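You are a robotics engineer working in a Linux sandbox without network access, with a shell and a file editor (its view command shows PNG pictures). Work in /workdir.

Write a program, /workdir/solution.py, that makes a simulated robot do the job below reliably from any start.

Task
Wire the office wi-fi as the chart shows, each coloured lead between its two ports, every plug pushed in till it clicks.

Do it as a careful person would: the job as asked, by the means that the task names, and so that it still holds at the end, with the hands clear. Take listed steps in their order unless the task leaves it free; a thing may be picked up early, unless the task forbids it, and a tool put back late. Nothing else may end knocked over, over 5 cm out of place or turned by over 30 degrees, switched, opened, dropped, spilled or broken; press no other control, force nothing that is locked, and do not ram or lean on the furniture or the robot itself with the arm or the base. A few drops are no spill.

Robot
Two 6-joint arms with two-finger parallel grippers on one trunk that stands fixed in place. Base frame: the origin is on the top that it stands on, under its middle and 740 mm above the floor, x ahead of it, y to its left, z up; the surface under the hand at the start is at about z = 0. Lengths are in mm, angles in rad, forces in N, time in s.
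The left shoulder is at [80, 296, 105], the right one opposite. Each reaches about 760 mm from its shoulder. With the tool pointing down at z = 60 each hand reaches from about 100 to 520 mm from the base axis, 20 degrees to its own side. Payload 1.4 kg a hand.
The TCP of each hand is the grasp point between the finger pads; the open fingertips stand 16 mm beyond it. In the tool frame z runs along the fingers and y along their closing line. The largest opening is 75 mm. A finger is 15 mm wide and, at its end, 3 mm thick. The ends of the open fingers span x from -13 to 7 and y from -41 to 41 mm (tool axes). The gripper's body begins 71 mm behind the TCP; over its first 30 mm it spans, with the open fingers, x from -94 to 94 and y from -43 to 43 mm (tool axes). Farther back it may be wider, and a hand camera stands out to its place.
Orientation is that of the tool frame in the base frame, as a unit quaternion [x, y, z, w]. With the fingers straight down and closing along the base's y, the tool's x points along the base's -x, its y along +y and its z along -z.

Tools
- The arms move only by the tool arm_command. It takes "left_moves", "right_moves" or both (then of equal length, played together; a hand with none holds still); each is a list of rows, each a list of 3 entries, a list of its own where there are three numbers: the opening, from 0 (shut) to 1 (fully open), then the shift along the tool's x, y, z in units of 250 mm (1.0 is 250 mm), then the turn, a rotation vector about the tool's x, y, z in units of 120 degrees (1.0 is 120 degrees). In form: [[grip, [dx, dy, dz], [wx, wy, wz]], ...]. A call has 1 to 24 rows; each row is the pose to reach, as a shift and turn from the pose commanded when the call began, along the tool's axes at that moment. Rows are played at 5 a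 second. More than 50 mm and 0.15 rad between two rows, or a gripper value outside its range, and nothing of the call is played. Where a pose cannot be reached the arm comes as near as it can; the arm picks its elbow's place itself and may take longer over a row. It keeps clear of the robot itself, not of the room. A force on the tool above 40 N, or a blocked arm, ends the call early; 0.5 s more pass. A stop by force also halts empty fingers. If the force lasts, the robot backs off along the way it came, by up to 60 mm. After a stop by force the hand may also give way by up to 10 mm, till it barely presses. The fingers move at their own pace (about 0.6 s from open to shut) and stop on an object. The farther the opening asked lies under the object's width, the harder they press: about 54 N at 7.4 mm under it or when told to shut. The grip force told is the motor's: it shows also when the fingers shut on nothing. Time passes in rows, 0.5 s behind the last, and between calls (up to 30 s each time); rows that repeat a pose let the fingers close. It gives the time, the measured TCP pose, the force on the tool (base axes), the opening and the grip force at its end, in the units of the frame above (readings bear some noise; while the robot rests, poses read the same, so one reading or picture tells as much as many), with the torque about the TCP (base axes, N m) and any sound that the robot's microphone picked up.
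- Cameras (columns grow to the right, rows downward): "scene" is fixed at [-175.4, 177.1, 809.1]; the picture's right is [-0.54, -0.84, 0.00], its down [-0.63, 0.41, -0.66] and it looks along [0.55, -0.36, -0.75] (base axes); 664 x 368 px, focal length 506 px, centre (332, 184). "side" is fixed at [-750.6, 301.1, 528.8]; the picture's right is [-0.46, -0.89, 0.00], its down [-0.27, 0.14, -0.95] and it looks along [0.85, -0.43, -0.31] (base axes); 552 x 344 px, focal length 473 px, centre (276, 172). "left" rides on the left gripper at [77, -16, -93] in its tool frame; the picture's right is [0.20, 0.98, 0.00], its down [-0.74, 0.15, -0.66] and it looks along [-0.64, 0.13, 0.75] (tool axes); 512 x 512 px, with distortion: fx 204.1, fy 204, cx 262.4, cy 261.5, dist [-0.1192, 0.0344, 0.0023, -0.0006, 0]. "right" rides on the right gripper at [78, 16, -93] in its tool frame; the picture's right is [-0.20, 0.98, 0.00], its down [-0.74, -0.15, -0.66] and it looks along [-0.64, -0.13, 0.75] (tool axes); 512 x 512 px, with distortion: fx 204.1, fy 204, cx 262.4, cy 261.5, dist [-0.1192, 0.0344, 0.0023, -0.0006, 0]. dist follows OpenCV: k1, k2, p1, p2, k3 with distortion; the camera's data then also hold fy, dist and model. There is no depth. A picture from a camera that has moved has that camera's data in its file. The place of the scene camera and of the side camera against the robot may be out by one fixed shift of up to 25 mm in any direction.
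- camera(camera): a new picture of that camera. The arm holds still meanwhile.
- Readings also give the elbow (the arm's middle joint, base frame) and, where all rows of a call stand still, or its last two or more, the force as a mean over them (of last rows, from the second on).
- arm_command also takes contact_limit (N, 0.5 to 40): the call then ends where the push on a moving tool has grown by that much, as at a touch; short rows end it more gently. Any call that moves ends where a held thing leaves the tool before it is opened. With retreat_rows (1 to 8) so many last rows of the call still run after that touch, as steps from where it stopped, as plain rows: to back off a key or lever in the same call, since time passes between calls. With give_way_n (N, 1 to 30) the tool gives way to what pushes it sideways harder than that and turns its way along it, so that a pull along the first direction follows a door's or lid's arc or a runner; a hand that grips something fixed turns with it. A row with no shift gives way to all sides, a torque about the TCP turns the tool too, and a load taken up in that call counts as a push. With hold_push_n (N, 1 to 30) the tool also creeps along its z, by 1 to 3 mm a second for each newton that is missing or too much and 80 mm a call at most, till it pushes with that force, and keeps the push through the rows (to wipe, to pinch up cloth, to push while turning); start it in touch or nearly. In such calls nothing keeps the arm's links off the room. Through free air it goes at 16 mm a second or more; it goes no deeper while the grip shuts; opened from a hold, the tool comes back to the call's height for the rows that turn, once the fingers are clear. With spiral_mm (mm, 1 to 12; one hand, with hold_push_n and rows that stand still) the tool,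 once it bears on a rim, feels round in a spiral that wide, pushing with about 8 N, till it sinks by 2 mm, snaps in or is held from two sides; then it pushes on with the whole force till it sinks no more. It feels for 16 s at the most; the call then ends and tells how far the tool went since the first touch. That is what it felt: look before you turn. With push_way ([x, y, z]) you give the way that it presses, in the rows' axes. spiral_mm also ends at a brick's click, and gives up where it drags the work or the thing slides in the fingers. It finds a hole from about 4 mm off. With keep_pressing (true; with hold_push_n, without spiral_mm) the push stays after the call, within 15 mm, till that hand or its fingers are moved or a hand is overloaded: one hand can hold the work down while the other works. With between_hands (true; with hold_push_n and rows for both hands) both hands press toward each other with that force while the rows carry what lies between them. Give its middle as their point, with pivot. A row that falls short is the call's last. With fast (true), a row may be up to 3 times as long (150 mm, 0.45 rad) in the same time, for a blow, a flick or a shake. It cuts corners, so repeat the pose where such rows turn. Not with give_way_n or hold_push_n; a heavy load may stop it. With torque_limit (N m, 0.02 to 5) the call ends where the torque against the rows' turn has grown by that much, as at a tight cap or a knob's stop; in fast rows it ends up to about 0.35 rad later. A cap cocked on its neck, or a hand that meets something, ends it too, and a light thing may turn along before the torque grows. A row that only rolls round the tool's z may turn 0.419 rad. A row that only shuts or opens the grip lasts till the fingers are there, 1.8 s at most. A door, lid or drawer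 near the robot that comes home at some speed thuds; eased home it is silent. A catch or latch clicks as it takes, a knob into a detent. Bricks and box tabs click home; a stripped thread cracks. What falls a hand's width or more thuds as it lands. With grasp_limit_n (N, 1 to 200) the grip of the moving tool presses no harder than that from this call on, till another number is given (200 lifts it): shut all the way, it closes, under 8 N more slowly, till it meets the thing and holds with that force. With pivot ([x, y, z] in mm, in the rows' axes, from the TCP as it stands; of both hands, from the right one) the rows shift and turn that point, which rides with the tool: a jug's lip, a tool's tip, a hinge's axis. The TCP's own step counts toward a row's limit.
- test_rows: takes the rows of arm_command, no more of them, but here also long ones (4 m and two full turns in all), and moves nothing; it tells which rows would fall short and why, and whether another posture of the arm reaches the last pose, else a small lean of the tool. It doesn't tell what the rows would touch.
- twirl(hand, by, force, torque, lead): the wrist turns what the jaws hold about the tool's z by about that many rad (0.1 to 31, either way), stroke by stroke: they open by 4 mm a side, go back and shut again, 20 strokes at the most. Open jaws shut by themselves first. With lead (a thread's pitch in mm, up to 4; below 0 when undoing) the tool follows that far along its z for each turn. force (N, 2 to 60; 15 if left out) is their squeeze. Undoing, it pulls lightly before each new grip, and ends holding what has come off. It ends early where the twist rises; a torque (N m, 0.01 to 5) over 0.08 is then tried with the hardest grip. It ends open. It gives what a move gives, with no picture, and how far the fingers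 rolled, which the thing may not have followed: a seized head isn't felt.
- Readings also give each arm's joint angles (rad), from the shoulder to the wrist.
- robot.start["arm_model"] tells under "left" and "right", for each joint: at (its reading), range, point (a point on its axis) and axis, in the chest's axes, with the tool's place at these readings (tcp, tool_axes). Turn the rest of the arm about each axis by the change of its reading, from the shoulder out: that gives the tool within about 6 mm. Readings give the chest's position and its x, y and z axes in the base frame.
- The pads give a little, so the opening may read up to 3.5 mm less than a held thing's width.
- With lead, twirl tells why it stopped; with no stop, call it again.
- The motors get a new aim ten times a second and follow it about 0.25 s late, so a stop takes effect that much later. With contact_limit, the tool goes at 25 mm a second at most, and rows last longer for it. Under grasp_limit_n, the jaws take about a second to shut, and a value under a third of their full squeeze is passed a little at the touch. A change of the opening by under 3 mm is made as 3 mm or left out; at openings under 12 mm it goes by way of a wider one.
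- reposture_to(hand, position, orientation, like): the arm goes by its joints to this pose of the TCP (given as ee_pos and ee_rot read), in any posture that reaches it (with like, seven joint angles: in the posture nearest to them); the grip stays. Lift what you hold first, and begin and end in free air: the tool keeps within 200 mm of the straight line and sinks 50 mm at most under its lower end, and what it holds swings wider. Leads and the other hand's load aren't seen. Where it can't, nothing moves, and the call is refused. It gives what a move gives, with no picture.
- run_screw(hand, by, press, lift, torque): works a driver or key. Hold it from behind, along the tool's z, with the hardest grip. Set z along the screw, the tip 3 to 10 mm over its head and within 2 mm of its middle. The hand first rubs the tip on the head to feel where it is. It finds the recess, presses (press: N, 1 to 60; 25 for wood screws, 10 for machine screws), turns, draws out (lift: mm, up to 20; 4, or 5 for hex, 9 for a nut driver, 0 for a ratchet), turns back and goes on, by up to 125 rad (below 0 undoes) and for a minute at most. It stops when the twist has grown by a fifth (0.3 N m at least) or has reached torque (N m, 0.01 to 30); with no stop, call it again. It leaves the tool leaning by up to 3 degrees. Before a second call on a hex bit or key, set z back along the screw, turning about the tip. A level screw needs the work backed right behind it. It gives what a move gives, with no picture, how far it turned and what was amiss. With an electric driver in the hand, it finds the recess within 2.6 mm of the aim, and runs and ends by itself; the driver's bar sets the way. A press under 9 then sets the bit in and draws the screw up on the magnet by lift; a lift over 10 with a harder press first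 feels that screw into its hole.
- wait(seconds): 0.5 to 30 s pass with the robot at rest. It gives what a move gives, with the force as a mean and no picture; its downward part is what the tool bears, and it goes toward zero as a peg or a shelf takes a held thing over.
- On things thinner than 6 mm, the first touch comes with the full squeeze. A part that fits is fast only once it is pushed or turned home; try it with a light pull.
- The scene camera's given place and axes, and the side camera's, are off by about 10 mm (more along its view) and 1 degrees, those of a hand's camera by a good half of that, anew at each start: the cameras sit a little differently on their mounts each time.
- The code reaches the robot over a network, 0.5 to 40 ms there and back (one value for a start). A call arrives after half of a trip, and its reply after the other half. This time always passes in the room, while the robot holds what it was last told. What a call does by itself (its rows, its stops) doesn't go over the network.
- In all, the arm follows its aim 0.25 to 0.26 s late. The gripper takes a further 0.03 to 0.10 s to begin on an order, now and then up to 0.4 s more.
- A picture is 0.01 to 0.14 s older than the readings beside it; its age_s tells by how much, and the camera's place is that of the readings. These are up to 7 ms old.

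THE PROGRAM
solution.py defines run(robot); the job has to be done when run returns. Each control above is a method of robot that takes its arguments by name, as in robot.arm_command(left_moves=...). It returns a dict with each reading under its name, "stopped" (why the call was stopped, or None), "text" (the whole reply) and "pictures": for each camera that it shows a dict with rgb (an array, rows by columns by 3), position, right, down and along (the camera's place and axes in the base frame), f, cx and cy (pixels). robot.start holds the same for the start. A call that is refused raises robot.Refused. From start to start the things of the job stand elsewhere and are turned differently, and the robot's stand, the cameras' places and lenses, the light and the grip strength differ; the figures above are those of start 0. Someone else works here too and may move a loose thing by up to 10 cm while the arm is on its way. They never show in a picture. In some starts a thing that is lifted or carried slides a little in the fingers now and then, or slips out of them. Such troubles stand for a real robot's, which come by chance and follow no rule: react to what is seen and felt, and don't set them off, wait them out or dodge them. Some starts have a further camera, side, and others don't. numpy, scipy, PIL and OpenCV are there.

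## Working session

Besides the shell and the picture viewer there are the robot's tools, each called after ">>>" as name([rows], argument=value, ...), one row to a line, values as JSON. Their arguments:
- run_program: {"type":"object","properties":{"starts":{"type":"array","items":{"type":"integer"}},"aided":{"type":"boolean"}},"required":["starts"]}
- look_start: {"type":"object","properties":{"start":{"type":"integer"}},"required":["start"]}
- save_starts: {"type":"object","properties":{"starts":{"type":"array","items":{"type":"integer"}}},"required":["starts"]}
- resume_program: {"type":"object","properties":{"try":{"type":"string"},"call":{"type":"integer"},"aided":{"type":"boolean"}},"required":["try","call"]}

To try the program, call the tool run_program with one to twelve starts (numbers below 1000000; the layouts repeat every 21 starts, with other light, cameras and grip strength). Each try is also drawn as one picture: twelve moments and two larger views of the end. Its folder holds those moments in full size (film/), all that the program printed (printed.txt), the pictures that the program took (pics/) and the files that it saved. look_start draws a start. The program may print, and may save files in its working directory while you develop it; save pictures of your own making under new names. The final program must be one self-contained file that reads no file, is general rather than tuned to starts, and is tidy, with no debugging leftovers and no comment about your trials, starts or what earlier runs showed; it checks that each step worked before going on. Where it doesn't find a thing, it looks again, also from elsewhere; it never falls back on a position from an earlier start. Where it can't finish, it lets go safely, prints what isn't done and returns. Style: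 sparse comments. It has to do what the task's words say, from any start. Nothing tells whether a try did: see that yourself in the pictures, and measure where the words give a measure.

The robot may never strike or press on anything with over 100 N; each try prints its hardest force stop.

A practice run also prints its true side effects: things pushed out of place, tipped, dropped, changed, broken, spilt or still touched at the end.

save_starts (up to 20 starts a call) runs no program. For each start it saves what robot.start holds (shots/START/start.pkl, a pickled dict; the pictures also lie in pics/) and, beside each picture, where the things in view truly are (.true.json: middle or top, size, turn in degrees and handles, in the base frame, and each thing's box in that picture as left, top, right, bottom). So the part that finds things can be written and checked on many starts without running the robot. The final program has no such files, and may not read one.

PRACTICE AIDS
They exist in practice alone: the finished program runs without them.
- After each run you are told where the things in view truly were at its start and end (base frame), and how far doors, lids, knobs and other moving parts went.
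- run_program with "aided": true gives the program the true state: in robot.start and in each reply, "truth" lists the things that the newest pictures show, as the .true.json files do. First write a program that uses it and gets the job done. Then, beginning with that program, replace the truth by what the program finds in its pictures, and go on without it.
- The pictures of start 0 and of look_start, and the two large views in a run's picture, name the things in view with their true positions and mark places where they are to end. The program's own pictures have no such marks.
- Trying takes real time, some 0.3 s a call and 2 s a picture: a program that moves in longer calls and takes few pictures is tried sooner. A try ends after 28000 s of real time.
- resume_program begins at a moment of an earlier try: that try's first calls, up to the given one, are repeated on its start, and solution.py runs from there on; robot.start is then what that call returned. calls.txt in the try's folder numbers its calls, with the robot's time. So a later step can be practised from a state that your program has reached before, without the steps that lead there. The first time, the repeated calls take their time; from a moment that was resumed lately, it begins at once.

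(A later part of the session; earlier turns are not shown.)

View /workdir/view/a.png

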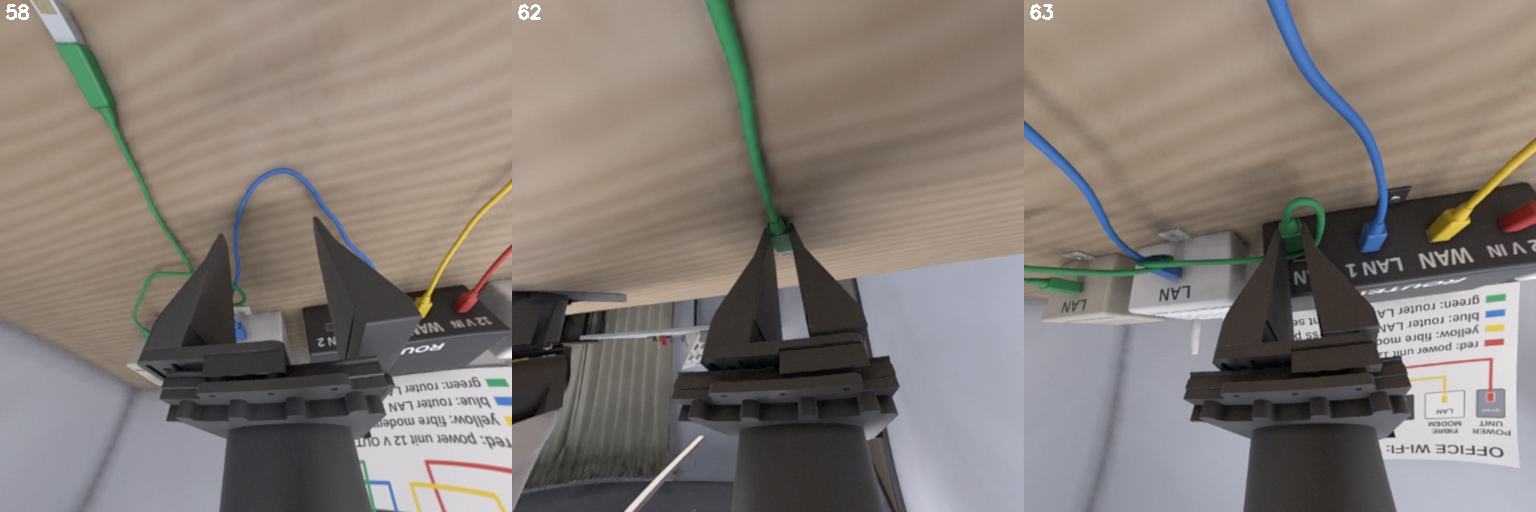

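```bash
cd /workdir; ls src tools; wc -l src/*.py; cat tools/build.sh
```

```text
src:
a_geom.py
b_cam.py
c_row.py
d_calib.py
e_plug.py
f_arm.py
g_grip.py
h_job.py
x_resume.py
x_set.py
y_probe.py
z_dev.py

tools:
aims.py
build.sh
bx.py
com.py
cross.py
e1.py
e10.py
e2.py
e3.py
e4.py
e5.py
e6.py
e7.py
e8.py
e9.py
ed.py
edge_try.py
ev.sh
fin.py
fing.py
inhand.py
ins.py
ins2.py
lay.py
lib.py
miss.py
mont.py
ms.py
ms2.py
nt.sh
ortho.py
ortho2.py
ortho3.py
ortho4.py
pu.py
sfm.py
sl.py
sl2.py
sl3.py
sm.py
so.py
so2.py
so3.py
sur.py
t1.py
t10.py
t11.py
t12.py
t2.py
t3.py
t4.py
t5.py
t6.py
t7.py
t8.py
t9.py
t_acq.py
t_cal.py
t_desk.py
t_model.py
t_model2.py
t_plug.py
tipb.py
tr.py
vw.py
zh.py
zp.py
   134 src/a_geom.py
   124 src/b_cam.py
   160 src/c_row.py
   161 src/d_calib.py
   422 src/e_plug.py
   321 src/f_arm.py
   158 src/g_grip.py
   546 src/h_job.py
    17 src/x_resume.py
    11 src/x_set.py
    17 src/y_probe.py
    42 src/z_dev.py
  2113 total
#!/bin/bash
# usage: build.sh [extra files...]  -> solution.py from src/[a-v]_*.py + extras
cd /workdir/src; cat [a-v]_*.py "$@" > ../solution.py; python -m py_compile ../solution.py && echo built $(wc -l < ../solution.py)
```

```bash
cd /workdir; cat src/h_job.py
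```

```text
# ---------------------------------------------------------------- plugging in

# Where the tip feels for the socket in turn: sideways and upward from where it is thought to be.
SEARCH = [(0, 0), (0, 0), (0, -2), (0, 2), (-1.8, 0), (1.8, 0), (0, 4), (0, -4), (-3.2, 0), (3.2, 0)]
# The pushes that follow one another till the plug clicks: force, and its swing sideways and nose down in degrees.
PUSHES = [(24, (0, 0)), (26, (0, 3.5)), (26, (0, -3.5)), (27, (3, 0)), (27, (-3, 0)), (28, (0, 7)), (28, (0, -7))]


def circles(n, r0, r1):
    a = np.arange(n) * np.pi / 3
    return np.linspace(r0, r1, n)[:, None] * np.c_[np.cos(a), np.sin(a)]


class Insertion:
    """Brings a held plug home in a port. Depths count from the box's face to the plug's tip."""

    def __init__(self, hand, colour, S, G):
        self.hand, self.arm, self.S, self.G, self.tip = hand, hand.arm, S, G, SHAPES[colour].tip
        # As the arm pushes, the tip creeps down and, on the far side, outward.
        self.mouth = apply(S, (HALF_BODY, 0, 0)) + [-1.1 * (S[0, 3] > 0), 0, 0.6]
        self.home, self.trim = self.tip - HALF_BODY, np.zeros(3)
        self.arm.clicked = False

    def tool(self, depth, offset=(0, 0), swing=(0, 0)):
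        tip = heading(self.mouth + [offset[0], depth, offset[1]], swing[0], 0, -swing[1])
        return tip @ frame(self.S[:3, :3]) @ shift(-self.tip, 0, 0) @ self.G

    def command(self, depth, force, offset=(0, 0), swing=(0, 0)):
        point = self.mouth + [0, depth, 0]
        return shift(*self.trim) @ self.hand.pushing(self.tool(depth, offset, swing), point, np.array([0, force, 0.0]))

    @property
    def depth(self):
        return apply(self.hand.pose @ inv(self.G), (self.tip, 0, 0))[1]

    def play(self, commands, step):
        self.arm.play(self.arm.rows(commands, step))
        note('      tip', apply(self.hand.pose @ inv(self.G), (self.tip, 0, 0)) - self.mouth, 'ang', Rotation.from_matrix((inv(self.S) @ self.hand.pose @ inv(self.G))[:3, :3]).as_euler('ZYX', degrees=True), 'trim', self.trim)  #D
        if self.arm.width < 8:
            raise Setback('the plug slipped out')

    def stand_off(self):
        """Stops just before the socket; shrinking circles centre the joints in their friction, and the sag is trimmed out."""
        for _ in range(2):
            self.play([self.command(-6, 0, c) for c in circles(13, 3, 0)], 10)
            sag = self.arm.aim[:3, 3] - self.arm.pose[:3, 3]
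            if norm(sag) > 6:
                return
            change, self.trim = norm(sag - self.trim), sag
            if change < 2.5:
                return

    def feel(self, offset):
        """Circles on the face with a light push, then pushes on; true if the tip went in."""
        path = [self.command(0, 1.5, offset + c) for c in circles(15, 2.8, 0.5)]
        path += [self.command(depth, force, offset) for depth, force in ((2, 2.5), (4, 4), (6, 7), (7, 10), (7, 10), (7, 5), (7, 0.5), (7, 0.3))]
        self.play(path, 45)
        return self.depth > 2.4

    def press(self, pushes):
        """Firm pushes till the plug clicks; they end early if its tip turns out not to be in the socket."""
        for k, (force, swing) in enumerate(pushes):
            if self.arm.clicked or self.depth < (2.4 if k < 2 else 4):
                break
            forces = np.r_[np.linspace(2, force, 6), force, np.linspace(force, 0.5, 6)[1:], 0.3]
            depth = min(self.home - 2, self.depth + 4)
            self.play([self.command(depth, f, swing=swing) for f in forces], 48)
            note('  pressed', force, swing)  #D
        return self.arm.clicked

    def back_out(self):
        """Draws the plug out; false if it holds."""
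        for force in (2, 6, 11):
            depth = self.depth
            pull = [self.command(depth - 2, -force, swing=c) for c in circles(7, 2, 0)] if max(depth, force) > 2 else []
            self.play(pull + [self.command(min(depth, 2) - 10, 0)] * 2, 30)
            if self.depth < 0:
                return True
        return False


# ---------------------------------------------------------------- the job

SWEEP = [np.array([x, y]) for x in (-260, -120, 20, 160, 300) for y in (-70, -210)]
# The steps: a lead, and how many of its plugs are left loose. Red goes first unless yellow lies across it.
RED_FIRST, YELLOW_FIRST = [('red', 1), ('yellow', 1), ('yellow', 0)], [('yellow', 1), ('yellow', 0), ('red', 1)]
LATER_STEPS = [('red', 0), ('green', 1), ('blue', 1), ('blue', 0), ('green', 0)]
# A twisted cord keeps its plug rolled on the desk; the fingers then try these tilts.
ROLLS = (28, -28, 48, -48)
ROUNDS, TRIES = 3, 8


class Pick:
    """A loose plug at P, with its grip and its port; G is the tool's pose in the plug's frame once it is held."""

    def __init__(self, colour, port, P, grip, surround):
        self.colour, self.port, self.P, self.grip, self.surround, self.G = colour, port, P, grip, surround, None
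        self.cornerwise = False

    @property
    def crowded(self):
        return self.grip.on_cord or self.surround.crowding(apply(lying(self.P), self.grip.footprint())) > 0.3


class Job:
    def __init__(self, arm, calibration):
        self.arm, self.hand = arm, Hand(arm, calibration)
        self.fixed_blocks = list(self.hand.blocks)
        self.seated, self.fresh, self.held, self.surplus = {}, list(calibration.views), None, False
        self.seats, self.doubted = {port: seat(port) for port in PORTS}, set()
        self.spots = {colour: [] for colour in CHART}
        self.failures, self.lays = {colour: [] for colour in CHART}, dict.fromkeys(CHART, 0)
        self.random = np.random.default_rng(0)
        for colour in CHART:
            for _, P in sorted((found for view in self.fresh for found in find_plugs(view, colour)), key=first):
                if all(norm(P[:2, 3] - spot) > 15 for spot in self.spots[colour]):
                    self.spots[colour].append(P[:2, 3])
        note('spots', self.spots)  #D
        self.order = (YELLOW_FIRST if lies_across(self.fresh, 'yellow', 'red') else RED_FIRST) + LATER_STEPS
        self.things_moved()

    def things_moved(self):
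        for view in self.fresh:
            view.forget()
        self.fresh = []

    def set_seated(self, port, colour, doubted=False):
        self.seated.pop(port, None)
        if colour is not None:
            self.seated[port] = colour
        (self.doubted.add if doubted else self.doubted.discard)(port)
        xs = [PORTS[name][0] for name in self.seated]
        self.hand.blocks = self.fixed_blocks + [(x - 9, -42, 0, x + 9, 0, PORT_Z + 8) for x in xs]

    def open_ports(self, colour):
        return [port for port in CHART[colour] if port not in self.seated]

    def hold(self, pick, G=None):
        self.held, self.hand.load = pick, np.zeros((0, 3))
        if pick is not None:
            pick.G = G
            ends = np.linspace(BOOT_END, SHAPES[pick.colour].tip, 6)
            self.hand.load = apply(inv(G), np.vstack([cuboid(a, b, 6, 5) for a, b in ends.reshape(-1, 2)]))

    def look(self):
        plugs = [(colour, self.seats[port]) for port, colour in self.seated.items()]
        if self.held:
            plugs.append((self.held.colour, self.hand.pose @ inv(self.held.G)))
        view = self.hand.look([body for colour, P in plugs for body in outline_bodies(colour, P)])
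        keep(view, self)  #D
        self.fresh.append(view)
        if len(self.fresh) > 4:
            self.fresh.pop(0).forget()
        return view

    def look_at(self, spot, earlier=None):
        for T in islice(viewpoints(self.hand, spot, earlier), 0, 24, 8):
            try:
                self.hand.travel(T, VIEWING_OPENING)
                return self.look()
            except Setback as setback:  #D
                note('  viewpoint:', setback)  #D
            except Setback:
                continue
        return None

    def locate(self, colour):
        """The lead's loose plugs, and the pictures from close above that show them."""
        def meeting(spots):
            return np.mean([spot for spot in spots[:2] if norm(spot - spots[0]) < 90], 0)

        known, middle = self.spots[colour], np.array([np.mean([PORTS[port][0] for port in CHART[colour]]), -100])
        queue = [meeting(known)] + [spot for spot in known[1:] if norm(spot - known[0]) >= 90] if known else []
        for spot in queue + sorted(SWEEP, key=lambda spot: norm(spot - middle)):
            views = [self.look_at(spot)]
            sightings = [P for _, P in find_plugs(views[0], colour)] if views[0] else []
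            note('  found', colour, 'near', spot, [np.r_[P[:3, 3], yaw_of(P)] for P in sightings])  #D
            if not sightings:
                continue
            there = meeting([P[:2, 3] for P in sightings])
            for _ in range(1 if norm(there - spot) < 45 else 2):
                view = self.look_at(there, views[-1])
                if view:
                    views.append(view)
                    sightings = [P for _, P in find_plugs(view, colour)] + sightings
            plugs = confirm_plugs(views[-2:], colour, sightings)
            if plugs:
                self.spots[colour] = [P[:2, 3] for P in plugs] + [s for s in known if norm(s - there) > 120][:1]
                return plugs, views[-2:]
        raise Setback('no loose plug found')

    def choose(self, colour):
        """Which plug to take, and how. The far port comes first; plugs that lie side by side keep their sides."""
        (plugs, views), ports = self.locate(colour), self.open_ports(colour)
        self.surplus = len(plugs) > len(ports)
        if len(plugs) == len(ports) == 2:
            leftward = plugs[0][:2, 1] + plugs[1][:2, 1]
            plugs.sort(key=lambda P: (P[:2, 3] @ leftward) * np.sign(PORTS[ports[0]][0]))
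        leans, failures, picks = port_leans(self.hand, ports[0]), self.failures[colour], []
        for k, P in enumerate(plugs):
            tried = [pick.grip for pick in failures if norm(pick.P[:2, 3] - P[:2, 3]) < 15]

            def penalty(grip, tried=tried):
                alike = sum((abs(other.station - grip.station) < 10) + (other.bearing == grip.bearing) for other in tried)
                return 0.25 * alike + 0.03 * min(len(failures), 4) * self.random.random()

            cord = follow_cord(views, colour, P)
            surround = Surround(views, colour, P)
            cost, grip = choose_grip(self.hand, surround, P, grip_options(leans, cord), penalty)
            note('  option', P[:3, 3], round(yaw_of(P)), ports[0], round(float(cost), 2), 'cord', len(cord), grip and (grip.direct, grip.bearing, round(grip.opening), grip.aside))  #D
            picks.append((cost + 0.2 * k, Pick(colour, ports[0], P, grip, surround)))
        return min(picks, key=first)[1]

    def look_again(self, pick):
        """Checks and refines the plug's place from just over it."""
        grip, view = pick.grip, self.look()
        if grip.on_cord:
            pick.P = lying(pick.P)
            strip = apply(pick.P @ grip.place, [[(x, y, 0) for x in range(-6, 7, 3)] for y in range(-6, 7)])
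            if np.nan_to_num(view.values(tint(view, pick.colour), strip), nan=0.5).mean(1).max() < 0.4:
                raise Setback('the cord is not where it was seen')
            return
        seen, doubts = refit(self.fresh[-3:], pick.colour, pick.P)
        yaw, pitch, _ = Rotation.from_matrix(seen[:3, :3]).as_euler('ZYX', degrees=True)
        note('  refit', seen[:3, 3], Rotation.from_matrix(seen[:3, :3]).as_euler('ZYX', degrees=True), 'doubt', doubts)  #D
        if doubts[-1] > 0.36 or norm(seen[:2, 3] - pick.P[:2, 3]) > 9:
            raise Setback('the plug is not where it was seen')
        flat = abs(pitch) < 4 and seen[2, 3] < LYING_Z + 1.5
        pick.P = lying(seen) if flat else heading(seen[:3, 3], yaw, np.clip(pitch, -12, 12))

    def shut_on(self, pick, T):
        """Lowers the fingers to T and shuts them; by how much they stay wider than on the plug alone."""
        if self.hand.reach(T, shift(0, 0, 18) @ T) > 7:
            raise Setback('the fingers met something on their way down')
        self.hand.grip(0)
        note('  gripped', numbers_of(pick.grip.held(pick.P, self.hand.pose)), 'asked', numbers_of(pick.grip.pose), 'width', self.arm.width)  #D
        if self.arm.width < 1.0:
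            raise Setback('the fingers shut on nothing')
        spare = self.arm.width + 1.2 - (3.3 if pick.grip.on_cord else 2 * SHAPES[pick.colour].half_width)
        if spare > 1.5 and pick.crowded:
            raise Setback('something else is between the fingers')
        return spare

    def take(self, pick):
        """Takes hold of the plug; true if it sits in the fingers as a port needs it."""
        hand = self.hand
        hand.travel(HOVER @ lying(pick.P) @ pick.grip.pose, pick.grip.opening, 55)
        self.look_again(pick)
        poses = [T for T in map(pick.grip.at, (pick.P, lying(pick.P))) if hand.fits(T, pick.grip.opening, 0, 0.0)]
        if not poses:
            raise Setback('no room for the hand at the plug')
        spare = self.shut_on(pick, poses[0])
        pick.cornerwise = SHAPES[pick.colour].barrel and 3.5 < spare < 5.5
        for grip in map(pick.grip.rolled, ROLLS):
            T = grip.at(lying(pick.P))
            if not grip.direct or abs(spare) < 0.9 or pick.cornerwise:
                break
            if hand.fits(T, grip.opening, 2) and hand.fits(HOVER @ T, grip.opening, 2, 0.03):
                hand.grip(grip.opening)
                hand.move(shift(0, 0, 18) @ hand.pose)
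                pick.grip = grip
                spare = self.shut_on(pick, T)
        self.hold(pick, pick.grip.held(pick.P, hand.pose))
        self.look()  #D
        square = pick.grip.direct and (abs(spare) < 0.9 or pick.cornerwise)
        if pick.crowded and not square:
            hand.grip(0, LIGHT_SQUEEZE)
        return square

    def draw_clear(self, pick):
        """Draws the plug back along its cord till nothing is over it."""
        hand, width = self.hand, self.arm.width
        for back in (0, 15, 30, 50, 75):
            T = shift(*(-back * (lying(pick.P) @ pick.grip.place)[:3, 0] + [0, 0, 4])) @ hand.pose
            if all(hand.clearance(shift(0, 0, up) @ T, width) > 0 for up in (0, 12, 24, 36, 48)) and hand.solve(T) is not None:
                if back:
                    hand.move(T)
                break
        if pick.grip.on_cord:
            hand.load = np.zeros((0, 3))

    def lay_down(self, pick, least):
        """Lays the held plug on a free place, at least so far from where it was taken; farther if it keeps springing back."""
        hand, ports, origin, lays = self.hand, CHART[pick.colour], pick.P[:2, 3], self.lays[pick.colour] % 4
        goal = np.array([PORTS[pick.port][0], -110])
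        anchors = [np.array([PORTS[port][0], -50]) for port in ports if port in self.seated]
        span = abs(PORTS[ports[0]][0] - PORTS[ports[1]][0]) + 70

        def extra(spots):
            costs = norm(spots - goal, axis=1) * (1 + lays) / 700 + np.maximum(30 + 35 * lays - norm(spots - origin, axis=1), 0) * lays / 200
            costs += 0.1 * min(len(self.failures[pick.colour]), 4) * self.random.random(len(spots))
            for other in self.spots[pick.colour]:
                costs += np.maximum(1 - norm(spots - other, axis=1) / 50, 0)
            for anchor in anchors:
                costs[norm(spots - anchor, axis=1) > max(span, norm(origin - anchor))] = np.inf
            return np.where(norm(spots - origin, axis=1) < least, np.inf, costs)

        Q = choose_spot(hand, pick.surround, pick.P, pick.G, port_leans(hand, pick.port)[0], extra)
        if Q is None:
            raise Setback('no free place for the plug')
        hand.travel(shift(0, 0, 15) @ Q @ pick.G, floor=45)
        hand.reach(shift(0, 0, 0.5) @ Q @ pick.G)
        self.spots[pick.colour].insert(0, Q[:2, 3])
        self.lays[pick.colour] += 1
        self.let_go(HOVER @ Q @ pick.G)

    def let_go(self, away):
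        self.hand.grip(self.arm.width + 11 if self.arm.opening == 0 else self.arm.opening)
        self.hold(None)
        self.things_moved()
        self.hand.move(away)
        self.arm.regain()

    def check_hold(self, insertion):
        """Takes in how the plug has slid in the fingers; false if the hand then has no room at the port."""
        pick, view = self.held, self.look()
        G = inv(held_slip(view, pick.colour, view.tool @ inv(pick.G))) @ pick.G
        poses = [insertion.S @ shift(-out, 0, 0) @ G for out in (0, 25)]
        if not (LEAST_LEAN < numbers_of(G)[4] < MOST_LEAN and all(self.hand.solve(T, 0.0) is not None for T in poses)):
            self.hold(pick, shift(0, 0, 4) @ pick.G)
            return False
        self.hold(pick, G)
        moved, insertion.G = norm(log6(inv(G) @ insertion.G) * [1, 1, 1, 30, 30, 30]), G
        if moved > 2.5:
            insertion.stand_off()
        return True

    def plug_in(self, pick):
        S = plan_seat(self.hand, pick.port, pick.G)[1]
        if S is None:
            raise Setback('the port is out of reach')
        insertion = Insertion(self.hand, pick.colour, S, pick.G)
        self.hand.travel(insertion.tool(-22))
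        self.seats[pick.port], entries = S, 0
        for k, offset in enumerate(SEARCH):
            insertion.stand_off()
            if k in (0, 2, 6) and not pick.cornerwise and not self.check_hold(insertion):
                break
            if insertion.feel(np.array(offset)):
                note('  captured', pick.colour, pick.port, 'try', k)  #D
                entries += 1
                if insertion.press(PUSHES) or insertion.depth >= 4 or entries == 3:
                    break
        if not self.arm.clicked and insertion.back_out():
            raise Setback('the plug did not go home')
        self.leave(insertion, pick, self.arm.clicked)

    def leave(self, insertion, pick, sure):
        note('  SEATED', pick.colour, pick.port, self.arm.clicked)  #D
        self.look()  #D
        self.set_seated(pick.port, pick.colour, not sure)
        self.lays[pick.colour] = 0
        self.let_go(self.hand.eased(insertion.S @ LEAVING @ insertion.G))

    def push_home(self, colour, port, out):
        """Presses a plug that sits in its port. One that isn't known to be latched has to click, or is plugged in anew."""
        hand, S, latched = self.hand, self.seats[port], port in self.seated
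        grip, P = Grip(-7, port_leans(hand, port)[0], opening=30), heading((S[0, 3], -70, LYING_Z), 90)
        hand.travel(hand.eased(S @ shift(-out, 0, 0) @ LEAVING @ grip.pose), grip.opening)
        self.look()
        pick = Pick(colour, port, P, grip, Surround(self.fresh[-2:], colour, P))
        if hand.reach(S @ shift(-out, 0, 0) @ grip.pose) > 7:
            raise Setback('the fingers met something on their way down')
        hand.grip(0, SLOW_SQUEEZE)
        hand.grip(0)
        self.hold(pick, grip.pose)
        insertion = Insertion(hand, colour, S, grip.pose)
        if insertion.press(PUSHES[:2] if latched else PUSHES) or latched:
            self.leave(insertion, pick, True)
        elif insertion.back_out():
            self.plug_in(pick)
        else:
            self.leave(insertion, pick, False)

    def gaps(self, colour, port):
        """How far the plug stands out from its port, in the last picture and then in new ones."""
        spot, view = np.array([PORTS[port][0], -10]), self.fresh[-1] if self.fresh else None
        for k in range(4):
            if k:
                view = self.look_at(spot + [20, 0], view)
            if view and len(view.points) and norm(view.C[:2, 3] - spot) < (175 if k else 125) and view.C[2, 3] > 80:
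                view.hidden = view.hand
                gap = standing_out(view, colour, self.seats[port])
                if gap is not None:
                    yield gap

    def inspect(self, ports):
        """Looks whether the plugs in these ports are home and presses the doubtful ones; the leads with a plug out."""
        leads = set()
        for port in sorted(ports, key=lambda name: PORTS[name][0]):
            colour = next(c for c in CHART if port in CHART[c])
            gaps = self.gaps(colour, port)
            gap = next(gaps, None)
            if gap is not None and gap > HOME_GAP and port in self.seated:
                gap = min(gap, next(gaps, gap))
            note('  INSPECT', port, gap, port in self.seated)  #D
            if gap is None:
                continue
            if gap > WIDEST_GAP:
                self.set_seated(port, None)
                leads.add(colour)
            if gap < np.inf and (gap > HOME_GAP or port in self.doubted or port not in self.seated):
                self.doubted.add(port)
                self.attempt(self.push_home, colour, port, max(gap, 0))
        return leads

    def make_sure(self):
        """A tug can unlatch a plug and leave it in its port, so after a pop the lead's plugs are pressed again."""
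        if self.arm.popped or self.surplus:
            tugged = self.inspect(list(self.seated)) or CHART
            self.doubted |= {port for port, colour in self.seated.items() if self.arm.popped and colour in tugged}
        self.inspect(list(self.doubted))
        self.arm.popped = self.surplus = False

    def recover(self):
        """Puts down what the fingers hold, and lifts the hand."""
        hand, pick = self.hand, self.held
        if pick and self.arm.width > 1.0 and hand.pose[2, 3] > 30:
            if pick.surround:
                try:
                    return self.lay_down(pick, 0)
                except Setback:
                    pass
            hand.travel(shift(0, 0, 1) @ lying(pick.P) @ pick.G, floor=45)
            self.spots[pick.colour].insert(0, pick.P[:2, 3])
        elif pick:
            self.spots[pick.colour].insert(0, (hand.pose @ inv(pick.G))[:2, 3])
        return self.let_go(hand.place(hand.raised(self.arm.aimed_joints(), 60)))

    def attempt(self, action, *arguments):
        """Runs an action; after a setback the hand ends empty and false is returned."""
        try:
            action(*arguments)
            return True
        except (Setback, np.linalg.LinAlgError, cv2.error) as setback:
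            print(f'Setback: {setback}.')
            note('SETBACK', setback)  #D
        try:
            self.recover()
        except Setback as setback:
            print(f'Setback in putting down: {setback}.')
            note('SETBACK in recovery', setback)  #D
            self.hand.grip(max(self.arm.opening, self.arm.width + 8))
            self.hold(None)
        return False

    def handle(self, pick):
        square = self.take(pick)
        self.spots[pick.colour] = [spot for spot in self.spots[pick.colour] if norm(spot - pick.P[:2, 3]) > 12]
        self.draw_clear(pick)
        if square:
            self.plug_in(pick)
        else:
            self.lay_down(pick, 30)

    def step(self, colour):
        """Plugs in one plug of the lead, or lays one ready for that."""
        pick = self.choose(colour)
        if pick.grip is None:
            self.attempt(self.draw_off, colour, pick.P[:2, 3])
        elif not self.attempt(self.handle, pick):
            self.failures[colour].append(pick)
        pick.surround = None

    def draw_off(self, colour, spot):
        """Pinches a lead where it lies free, lightly enough for it to slide, and draws it away from a spot."""
        hand, P = self.hand, heading((*spot, LYING_Z), 0)
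        inward = np.array([np.clip(spot[0], -150, 200), -150]) - spot
        there = spot + inward * min(1, 100 / (norm(inward) + 1)) + self.random.uniform(-40, 40, 2)
        self.look_at(there, self.look_at(there))
        if len(self.fresh) < 2:
            raise Setback('the cord cannot be seen')
        surround = Surround(self.fresh[-2:], colour, P)
        pinches = [option for option in grip_options([], lying_cord(self.fresh, colour, P)) if option[1].on_cord]
        grip = choose_grip(hand, surround, P, pinches, lambda _: 0.1 * self.random.random())[1]
        if grip is None:
            raise Setback('the cord lies out of reach')
        note('  pinch', spot, grip.bearing, (P @ grip.place)[:3, 3])  #D
        self.take(Pick(colour, None, P, grip, surround))
        self.hold(None)
        self.spots[colour].insert(0, spot + grip.place[:2, 3])
        self.doubted |= set(CHART[colour]) & set(self.seated)
        away = np.degrees(np.arctan2(grip.place[1, 3], grip.place[0, 3]))
        ends = [shift(*apply(heading((0, 0, 0), away + turn), (length, 0, 8))) @ hand.pose for length in (80, 50) for turn in (0, -30, 30)]
        T = next((T for T in ends if hand.fits(T, 15, 12) and hand.fits(HOVER @ T, 15, 12)), shift(0, 0, 30) @ hand.pose)
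        hand.move(shift(0, 0, 8) @ hand.pose, T, shift(0, 0, -6) @ T, step=8)
        self.let_go(HOVER @ T)

    def clear_mast(self):
        """No lead is to be left lying against the robot."""
        mast, radius = self.hand.base[:2, 3], POSTS[0, 2]
        for _ in range(4):
            self.hand.travel(tool_pose((*(mast + (110, 55)), 85), 165, 0), 20)
            view = self.look()
            views = [view, self.look_at(mast + (110, 20), view) or view]
            foot = find_foot(views, mast, radius)
            note('  foot', mast, foot)  #D
            colour = next((colour for colour in CHART if lies_against(views, colour, foot, radius)), None)
            if colour is None:
                return
            self.attempt(self.draw_off, colour, foot)
        print('A lead still lies against the mast.')

    def wire(self, colour, left):
        """Plugs the lead in till only so many of its plugs are loose."""
        for _ in range(TRIES):
            if len(self.open_ports(colour)) <= left:
                return
            note('STEP', colour)  #D
            found = self.attempt(self.step, colour)
            self.make_sure()
            if not found and self.inspect(self.open_ports(colour)) and len(self.open_ports(colour)) > left:
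                if not self.attempt(self.draw_off, colour, np.array([PORTS[self.open_ports(colour)[0]][0], 0.0])):
                    return

    def work(self):
        for _ in range(ROUNDS):
            for colour, left in self.order:
                self.wire(colour, left)
            if not self.open_ports('red'):
                self.attempt(self.clear_mast)
            self.inspect(PORTS)
            self.make_sure()
            if len(self.seated) == len(PORTS) and not self.doubted:
                return

    def park(self):
        self.hand.travel(tool_pose((20, -140, 150), 70, 15), FULL_OPENING)


def run(robot):
    robot = Spy(robot)  #D
    arm = Arm(robot)
    calibration = survey(arm)
    if calibration is None:
        print('Not done: the router was not found; no lead is plugged in.')
        return
    [keep(view, None) for view in calibration.views]  #D
    job = Job(arm, calibration)
    guarded(job)  #D
    #F job.work()
    #F job.attempt(job.park)
    missing = [port for port in PORTS if port not in job.seated]
    print('Not done: no plug is home in ' + ', '.join(missing) + '.' if missing else 'All four leads are plugged in.')
```

```bash
cd /workdir; cat src/a_geom.py src/b_cam.py src/c_row.py
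```

```text
"""Wires the office wi-fi with the right arm and its hand camera.

Lengths are in mm. The desk frame has its origin under the middle of the router's front:
x runs along the row of boxes, y into their fronts, z up.
"""
import re
from contextlib import suppress
from itertools import islice, product
from operator import itemgetter

import cv2
import numpy as np
from scipy.ndimage import map_coordinates
from scipy.spatial.transform import Rotation

inv = np.linalg.inv
norm = np.linalg.norm
first = itemgetter(0)


# ---------------------------------------------------------------- geometry

def rotm(v):
    return cv2.Rodrigues(np.asarray(v, float))[0]


def rotv(R):
    return Rotation.from_matrix(R).as_rotvec()


def frame(R=None, p=(0, 0, 0)):
    T = np.eye(4)
    if R is not None:
        T[:3, :3] = R
    T[:3, 3] = p
    return T


def shift(*p):
    return frame(None, p)


def se3(v):
    return frame(rotm(v[3:6]), v[:3])


def log6(T):
    return np.r_[T[:3, 3], rotv(T[:3, :3])]


def apply(T, P):
    return np.asarray(P, float) @ T[:3, :3].T + T[:3, 3]


def heading(p, yaw, pitch=0.0, roll=0.0):
    """A frame at p whose x points along yaw and pitch degrees below the level."""
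    return frame(Rotation.from_euler('ZYX', [yaw, pitch, roll], degrees=True).as_matrix(), p)


def tool_pose(p, yaw, lean):
    """Fingers down, leaning by so many degrees so that they point toward yaw."""
    return heading(p, yaw, 180.0 - lean)


def yaw_of(T):
    return np.degrees(np.arctan2(T[1, 0], T[0, 0]))


def wrap(a):
    return (a + 180.0) % 360.0 - 180.0


def cuboid(x0, x1, half_y, half_z):
    return np.array([[x, y, z] for x in (x0, x1) for y in (-half_y, half_y) for z in (-half_z, half_z)], float)


# Folded further, the arm meets its own base; stretched further, it no longer holds its pose.
TIGHTEST_ELBOW, STRAIGHTEST_ELBOW = 2.6, 0.5


class Chain:
    """The arm's nominal kinematics in the base frame."""

    def __init__(self, start):
        model = start['arm_model']['right']
        chest = frame(np.array(start['chest axes']).T, start['chest position'])
        self.used = [i for i, a in enumerate(model['axis']) if norm(a) > 0.5]
        self.zero = np.array(model['at'])[self.used]
        self.range = np.array(model['range'])[self.used]
        self.range[2, 1] = min(self.range[2, 1], TIGHTEST_ELBOW)
        self.points = apply(chest, np.array(model['point'])[self.used])
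        axes = np.array(model['axis'])[self.used] @ chest[:3, :3].T
        self.axes = axes / norm(axes, axis=1)[:, None]
        self.tool = chest @ frame(Rotation.from_matrix(np.array(model['tool_axes']).T).as_matrix(), model['tcp'])

    def links(self, q):
        A, points, axes = np.eye(4), np.empty((6, 3)), np.empty((6, 3))
        for i in range(6):
            points[i], axes[i] = A[:3, :3] @ self.points[i] + A[:3, 3], A[:3, :3] @ self.axes[i]
            R = rotm(self.axes[i] * (q[i] - self.zero[i]))
            A = A @ frame(R, self.points[i] - R @ self.points[i])
        return A @ self.tool, points, axes

    def fk(self, q):
        return self.links(q)[0]

    def ik(self, T, q):
        q = np.array(q, float)
        for _ in range(40):
            M, points, axes = self.links(q)
            e = np.r_[T[:3, 3] - M[:3, 3], 200 * rotv(T[:3, :3] @ M[:3, :3].T)]
            if norm(e) < 0.05:
                return q
            J = np.vstack([np.cross(axes, M[:3, 3] - points).T, 200 * axes.T])
            step = np.linalg.solve(J.T @ J + 25 * np.eye(6), J.T @ e)
            q += step * min(1.0, 0.5 / np.abs(step).max())
        return None

    def seed(self, T):
        """Joint angles near those of the elbow-up posture that reaches T."""
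        def azimuth(p):
            return np.arctan2(*(p - self.points[0])[1::-1])

        q = self.zero.copy()
        q[0] += (azimuth(T[:3, 3]) - azimuth(self.tool[:3, 3])) * self.axes[0, 2]
        turn = self.fk(q)[:3, :3].T @ T[:3, :3]
        spin = np.arctan2(turn[1, 0] - turn[0, 1], turn[0, 0] + turn[1, 1])
        q[5] += spin * np.sign(self.axes[5] @ self.tool[:3, 2])
        return q

    def margin(self, q):
        return min((q - self.range[:, 0]).min(), (self.range[:, 1] - q).min(), (q[2] - STRAIGHTEST_ELBOW) / 4)


# ---------------------------------------------------------------- camera and fingers

# Corners of a finger in the tool frame; y counts outward from its pad.
FINGER = np.array([[7.8, 24.6, -62.1], [6.0, 24.3, -51.0], [5.8, 7.5, -10.6], [5.6, 2.7, 16.5],
                   [5.5, 0, 16.5], [-6.9, 0, 16.7], [-37.4, 0, -23.3], [-80, 0, -62], [8, 0, -64]])
FINGER_EDGES = [(0, 1, 4), (1, 2, 14), (2, 3, 6), (3, 4, 1), (4, 5, 2), (5, 6, 16)]


def finger(side, width):
    return np.c_[FINGER[:, 0], side * (width / 2 + FINGER[:, 1]), FINGER[:, 2]]


class Lens:
    def __init__(self, picture):
        self.f = np.array([picture['f'], picture.get('fy', picture['f'])])
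        self.c = np.array([picture['cx'], picture['cy']]) - 0.5
        self.dist = np.array(picture.get('dist', [0] * 5), float)
        self.h, self.w = picture['rgb'].shape[:2]
        K = np.array([[self.f[0], 0, self.c[0]], [0, self.f[1], self.c[1]], [0, 0, 1]])
        grid = np.stack(np.meshgrid(np.arange(self.w), np.arange(self.h)), -1).astype(float)
        flat = cv2.undistortPointsIter(grid.reshape(-1, 1, 2), K, self.dist, None, None, (3, 30, 1e-6))
        self.rays = np.dstack([flat.reshape(self.h, self.w, 2), np.ones((self.h, self.w))])

    def project(self, P, C):
        c = (np.asarray(P, float) - C[:3, 3]) @ C[:3, :3]
        depth = np.maximum(c[..., 2], 0.2 * norm(c, axis=-1) + 1e-6)
        x, y = c[..., 0] / depth, c[..., 1] / depth
        k1, k2, p1, p2, k3 = self.dist
        r2 = x * x + y * y
        g = 1 + r2 * (k1 + r2 * (k2 + r2 * k3))
        return np.stack([x * g + 2 * p1 * x * y + p2 * (r2 + 2 * x * x),
                         y * g + p1 * (r2 + 2 * y * y) + 2 * p2 * x * y], -1) * self.f + self.c

    def inside(self, uv, border=0):
        return ((uv >= border) & (uv <= np.array([self.w, self.h]) - 1 - border)).all(-1)

    def outline(self, P, C):
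        """The picture of a convex body, as a polygon."""
        c = (P - C[:3, 3]) @ C[:3, :3]
        order = cv2.convexHull((c[:, :2] / np.maximum(c[:, 2:], 1)).astype(np.float32), returnPoints=False)[:, 0]
        A, B = P[order], P[np.roll(order, -1)]
        u = np.linspace(0, 1, 5, endpoint=False)[None, :, None]
        return self.project((A[:, None] * (1 - u) + B[:, None] * u).reshape(-1, 3), C)

    def fill(self, bodies, C):
        mask = np.zeros((self.h, self.w), np.uint8)
        for P in bodies:
            cv2.fillPoly(mask, [np.round(np.clip(self.outline(P, C), -2000, 2000) * 16).astype(np.int32)], 1, shift=4)
        return mask


def sample(image, uv):
    uv = uv.astype(np.float32)
    if not uv.size:
        return np.zeros(uv.shape[:-1])
    if uv.ndim == 2:
        return cv2.remap(image, uv[None, :, 0], uv[None, :, 1], cv2.INTER_LINEAR)[0]
    return cv2.remap(image, uv[..., 0], uv[..., 1], cv2.INTER_LINEAR)


def grow(mask, r):
    return cv2.dilate(mask.astype(np.uint8), cv2.getStructuringElement(cv2.MORPH_ELLIPSE, (2 * r + 1,) * 2))


def hand_mask(lens, mount, width):
    bodies = [finger(-1, width), finger(1, width), cuboid(-90, 10, 50 + width / 6, 12) - [0, 0, 75],
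              cuboid(-80, -5, 36, 45) - [0, 0, 125]]
    return lens.fill(bodies, mount)


def find_edges(image, at, normals, reach):
    """Offsets along the normals of the steepest rise of the image, and the size of that rise."""
    steps = np.arange(-reach - 1, reach + 1.01, 0.25)
    X = at[:, None] + steps[None, :, None] * normals[:, None]
    profile = map_coordinates(image, [X[..., 1], X[..., 0]], order=1, mode='nearest')
    rise = profile[:, 8:] - profile[:, :-8]
    k, i = np.clip(rise.argmax(1), 1, rise.shape[1] - 2), np.arange(len(at))
    a, b, c = rise[i, k - 1], rise[i, k], rise[i, k + 1]
    return steps[k + 4] + 0.25 * np.clip((a - c) / (2 * (a - 2 * b + c) - 1e-9), -1, 1), b


def jacobian(f, n, steps=(0.01, 0.01, 0.01, 1e-4, 1e-4, 1e-4)):
    f0 = f(np.zeros(n))
    return f0, np.stack([(f(np.eye(n)[i] * steps[i]) - f0) / steps[i] for i in range(n)], -1)


MOUNT_SPREAD = np.array([4.0, 4.0, 7.0, 0.008, 0.008, 0.008])


def fit_mount(lens, nominal, greys, width):
    """The camera's true place in the tool frame, from the fingers' outline; also its information matrix."""
    image = cv2.GaussianBlur(np.percentile(greys, 75, axis=0), (0, 0), 0.7)
    points, along = [], []
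    for side in (-1, 1):
        Q = finger(side, width)
        for a, b, n in FINGER_EDGES[side < 0:]:
            points += [Q[a] + (Q[b] - Q[a]) * (k + 1) / (n + 1) for k in range(n)]
            along += [(Q[b] - Q[a]) * -side * 0.01] * n
    points, along = np.array(points), np.array(along)

    def outline(v):
        at = lens.project(points, nominal @ se3(v))
        d = lens.project(points + along, nominal @ se3(v)) - at
        return at, np.c_[d[:, 1], -d[:, 0]] / norm(d, axis=1)[:, None]

    def contrast(v):
        at, normals = outline(v)
        return np.minimum(sample(soft, at + 2 * normals) - sample(soft, at - 2 * normals), 0.4).sum()

    soft = cv2.GaussianBlur(np.log(image + 15).astype(np.float32), (0, 0), 1.5)
    v = max((np.array([x, y, z, 0, 0, 0.0]) for x in range(-12, 13, 2) for y in range(-12, 13, 2)
             for z in range(-18, 19, 6)), key=contrast)
    for reach in (6, 4, 3, 2, 2, 2):
        at, normals = outline(v)
        offset, rise = find_edges(image, at, normals, reach)
        target = at + offset[:, None] * normals
        for _ in range(3):
            r, J = jacobian(lambda d: ((outline(v + d)[0] - target) * normals).sum(1), 6)
            w = (rise > 8) / ((0.15 * reach) ** 2 + r * r)
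            H = J.T @ (J * w[:, None])
            v -= np.linalg.solve(H + np.diag(MOUNT_SPREAD ** -2), J.T @ (w * r) + v / MOUNT_SPREAD ** 2)
    return v, H / 2 + np.diag(MOUNT_SPREAD ** -2)


# ---------------------------------------------------------------- the row of boxes

PORT_Z = 38.0
# name: (x, label, height of its letters, light letters, round)
PORTS = {
    'power unit 12 V OUT': (-320, '12 V OUT', 7.1, True, True),
    'fibre modem LAN': (-200, 'LAN', 11.7, False, False),
    'router 12 V IN': (-81, '12 V IN', 8.95, True, True),
    'router WAN': (-27, 'WAN', 11.7, True, False),
    'router LAN 1': (27, 'LAN 1', 10.4, True, False),
    'router LAN 2': (81, 'LAN 2', 10.3, True, False),
    'access point LAN': (200, 'LAN', 11.7, False, False),
    'print server LAN': (330, 'LAN', 11.7, False, False),
}
CHART = {
    'yellow': ('fibre modem LAN', 'router WAN'),
    'red': ('power unit 12 V OUT', 'router 12 V IN'),
    'blue': ('access point LAN', 'router LAN 1'),
    'green': ('print server LAN', 'router LAN 2'),
}
# middle, half width, depth
BOXES = [(-320, 35, 85), (-200, 55, 85), (0, 115, 105), (200, 55, 85), (330, 45, 75)]
BOX_HEIGHT = 72.0


def arc(x, y, rx, ry, a0, a1):
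    return [(x + rx * np.cos(a), y + ry * np.sin(a)) for a in np.radians(np.linspace(a0, a1, 14))]


# Bold capitals 688 high: advance, and strokes as (thickness, path).
GLYPHS = {
    ' ': (278, []),
    'L': (611, [(144, [(139, -99), (139, 787)]), (111, [(139, 55), (530, 55)])]),
    'A': (722, [(138, [(60, -99), (361, 740), (662, -99)]), (108, [(200, 230), (520, 230)])]),
    'N': (722, [(128, [(131, -99), (131, 787)]), (128, [(591, -99), (591, 787)]), (140, [(150, 688), (570, 0)])]),
    'W': (944, [(140, [(50, 787), (265, 0), (473, 688), (680, 0), (895, 787)])]),
    'V': (667, [(140, [(45, 787), (334, 0), (622, 787)])]),
    'I': (278, [(144, [(139, -99), (139, 787)])]),
    'O': (778, [(132, arc(389, 344, 280, 290, 0, 360))]),
    'U': (722, [(136, [(132, 787)] + arc(359, 260, 227, 205, 180, 360) + [(586, 787)])]),
    'T': (611, [(144, [(305, -99), (305, 640)]), (111, [(60, 633), (550, 633)])]),
    'E': (667, [(144, [(139, -99), (139, 787)])] + [(111, [(139, y), (560, y)]) for y in (55, 347, 633)]),
    'R': (722, [(144, [(139, -99), (139, 787)]), (150, [(400, 290), (670, -99)]),
                (120, [(139, 630)] + arc(400, 473, 185, 157, 90, -90) + [(139, 316)])]),
    '1': (556, [(138, [(302, 50), (302, 787)]), (102, [(110, 51), (480, 51)]), (100, [(110, 575), (260, 660)])]),
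    '2': (556, [(120, arc(275, 490, 165, 145, 170, -35) + [(105, 100), (100, 55), (460, 55)])]),
}
DECAL_RES = 0.25


class Decal:
    """A printed mark on a box: a picture of it in the x-y plane of its frame."""

    def __init__(self, name, pose, image):
        self.name, self.pose, self.image = name, pose, image.astype(np.float32)
        self.half = np.array(image.shape[::-1]) * DECAL_RES / 2
        self.corners = apply(pose, np.c_[np.array([[-1, -1], [1, -1], [1, 1], [-1, 1]]) * self.half, np.zeros(4)])


def lettering(text, height):
    canvas, x = np.zeros((86, 130 * len(text)), np.uint8), 0
    for letter in text:
        advance, strokes = GLYPHS[letter]
        for thickness, path in strokes:
            cv2.polylines(canvas, [np.int32(np.array(path) * 2 + [2 * x, 0])], False, 255, round(thickness / 8), shift=4)
        x += advance
    used = np.nonzero(canvas.any(0))[0]
    k = height / 86 / DECAL_RES
    ink = cv2.resize(canvas[:, used[0]:used[-1] + 1], None, fx=k, fy=k, interpolation=cv2.INTER_AREA)
    return np.pad(ink / 255.0, 12)


def socket_mark(is_round, rimmed):
    y, x = np.abs(np.mgrid[-37:38, -45:46] * DECAL_RES)
    outside = np.hypot(x, y) - 3.1 if is_round else np.maximum(x - 6.6, y - 4.6)
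    if rimmed:
        return np.clip((0.6 - np.abs(outside - 0.5)) / DECAL_RES, 0, 1)
    return np.clip(outside / DECAL_RES + 0.5, 0, 1) - 1


def make_decals():
    decals = [Decal('router', shift(0.3, 21.8, BOX_HEIGHT), lettering('ROUTER', 16))]
    for name, (x, text, height, light, is_round) in PORTS.items():
        label = heading((x - 0.1 - 0.65 * (text == 'WAN'), 0, PORT_Z + 19.0), 0, 0, 90)
        decals.append(Decal('label', label, lettering(text, height) * (1 if light else -1)))
        decals.append(Decal(name, heading((x, -0.35, PORT_Z), 0, 0, 90), socket_mark(is_round, name.startswith('router'))))
    return decals


def match_decal(lens, grey, clear, C, decal, reach):
    """Where a decal shows near its expected place: a point on it, that point's pixel and the match's quality."""
    eye = inv(decal.pose) @ C
    corners = lens.project(decal.corners, C)
    if eye[2, 3] < 15 or not lens.inside(corners.mean(0), 4):
        return None
    edges = np.array([corners[1] - corners[0], corners[3] - corners[0]]).T / (2 * decal.half)
    if np.linalg.svd(edges)[1][1] < 0.33:
        return None
    x0, y0 = np.maximum(np.floor(corners.min(0)).astype(int), 0)
    x1, y1 = np.minimum(np.ceil(corners.max(0)).astype(int) + 1, [lens.w, lens.h])
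    rays = cv2.resize(lens.rays[y0:y1, x0:x1], None, fx=3, fy=3, interpolation=cv2.INTER_LINEAR) @ eye[:3, :3].T
    spot = eye[:2, 3] + rays[..., :2] * (eye[2, 3] / np.maximum(-rays[..., 2:], 1e-3))
    uv = (spot + decal.half) / DECAL_RES - 0.5
    model = cv2.resize(cv2.GaussianBlur(sample(decal.image, uv), (0, 0), 2.0), (x1 - x0, y1 - y0), interpolation=cv2.INTER_AREA)
    spot = spot[1::3, 1::3]
    window = (np.abs(spot) < decal.half).all(-1).astype(np.float32)
    energy = np.abs(model) * window * clear[y0:y1, x0:x1]
    if energy.sum() < 0.4 * np.abs(decal.image).sum() * DECAL_RES ** 2 * abs(np.linalg.det(edges)):
        return None
    region = np.s_[y0:y1 + 2 * reach, x0:x1 + 2 * reach]
    image, valid = np.pad(grey, reach)[region], np.pad(clear, reach)[region].astype(np.float32)
    image = (image - image.mean()) * valid

    def corr(a, b):
        return cv2.matchTemplate(a, b, cv2.TM_CCORR).astype(float)

    n = np.maximum(corr(valid, window), 1)
    si, sm = corr(image, window), corr(valid, model * window)
    spread = np.maximum(corr(image * image, window) - si * si / n, n) * np.maximum(corr(valid, model * model * window) - sm * sm / n, 1e-3)
    score = (corr(image, model * window) - si * sm / n) / np.sqrt(spread) * (n > 0.35 * window.sum())
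    j, i = np.unravel_index(score.argmax(), score.shape)
    if score[j, i] < 0.6 or not (0 < i < 2 * reach and 0 < j < 2 * reach):
        return None
    s = score[j - 1:j + 2, i - 1:i + 2]
    cross = (s[2, 2] + s[0, 0] - s[0, 2] - s[2, 0]) / 4
    curve = np.array([[s[1, 0] + s[1, 2] - 2 * s[1, 1], cross], [cross, s[0, 1] + s[2, 1] - 2 * s[1, 1]]])
    fine = -np.linalg.solve(curve - 1e-4 * np.eye(2), [(s[1, 2] - s[1, 0]) / 2, (s[2, 1] - s[0, 1]) / 2])
    point = apply(decal.pose, np.r_[(spot * energy[..., None]).sum((0, 1)) / energy.sum(), 0])
    return point, lens.project(point, C) + [i - reach, j - reach] + np.clip(fine, -1, 1), score[j, i]


def find_router(lens, grey, C, decals):
    """Searches a picture for the router's front: the score and the desk frame in the frame of C."""
    res, model = 1.25, np.zeros((144, 880), np.float32)
    for d in decals:
        if abs(d.pose[0, 3]) < 100 and d.name != 'router':
            h, w = d.image.shape
            x, y = round((d.pose[0, 3] + 110) / DECAL_RES - w / 2), round((d.pose[2, 3] - PORT_Z + 7) / DECAL_RES - h / 2)
            part = model[max(y, 0):y + h, x:x + w]
            part += d.image[max(-y, 0):][:len(part)] * (1 if d.name == 'label' else 0.5)
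    model = cv2.GaussianBlur(cv2.resize(model, None, fx=DECAL_RES / res, fy=DECAL_RES / res, interpolation=cv2.INTER_AREA), (0, 0), 1.3)
    image = np.log(grey + 20)
    x, z = np.meshgrid(np.arange(-330, 330, res), np.arange(-15, 110, res))
    grain = np.random.default_rng(0).normal(0, 0.03, x.shape).astype(np.float32)
    facing = np.degrees(np.arctan2(C[1, 2], C[0, 2]))

    def attempt(distance, yaw, roll):
        plane = heading((*C[:2, 3], 0), facing - 90 + yaw) @ shift(0, distance, 0) @ heading((0, 0, 0), 0, roll)
        flat = sample(image, lens.project(apply(plane, np.dstack([x, 0 * x, z])), C))
        _, score, _, (i, j) = cv2.minMaxLoc(cv2.matchTemplate(cv2.GaussianBlur(flat, (0, 0), 0.9) + grain, model, cv2.TM_CCOEFF_NORMED))
        return score, plane @ shift(x[0, i] - res / 2 + 110, 0, z[j, 0] - res / 2 - PORT_Z + 7), (distance, yaw, roll)

    tries = [attempt(d, yaw, roll) for d in np.geomspace(110, 380, 22) for yaw in range(-18, 25, 7) for roll in (-2, 2)]
    best = max(tries, key=lambda t: t[0])
    for step in (1.0, 1.0, 0.5, 0.5):
        for axis in np.diag([best[2][0] * 0.025, 3.0, 1.5]) * step:
            best = max([best] + [attempt(*(best[2] + axis * sign)) for sign in (-1, 1)], key=lambda t: t[0])
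    return best[:2]
```

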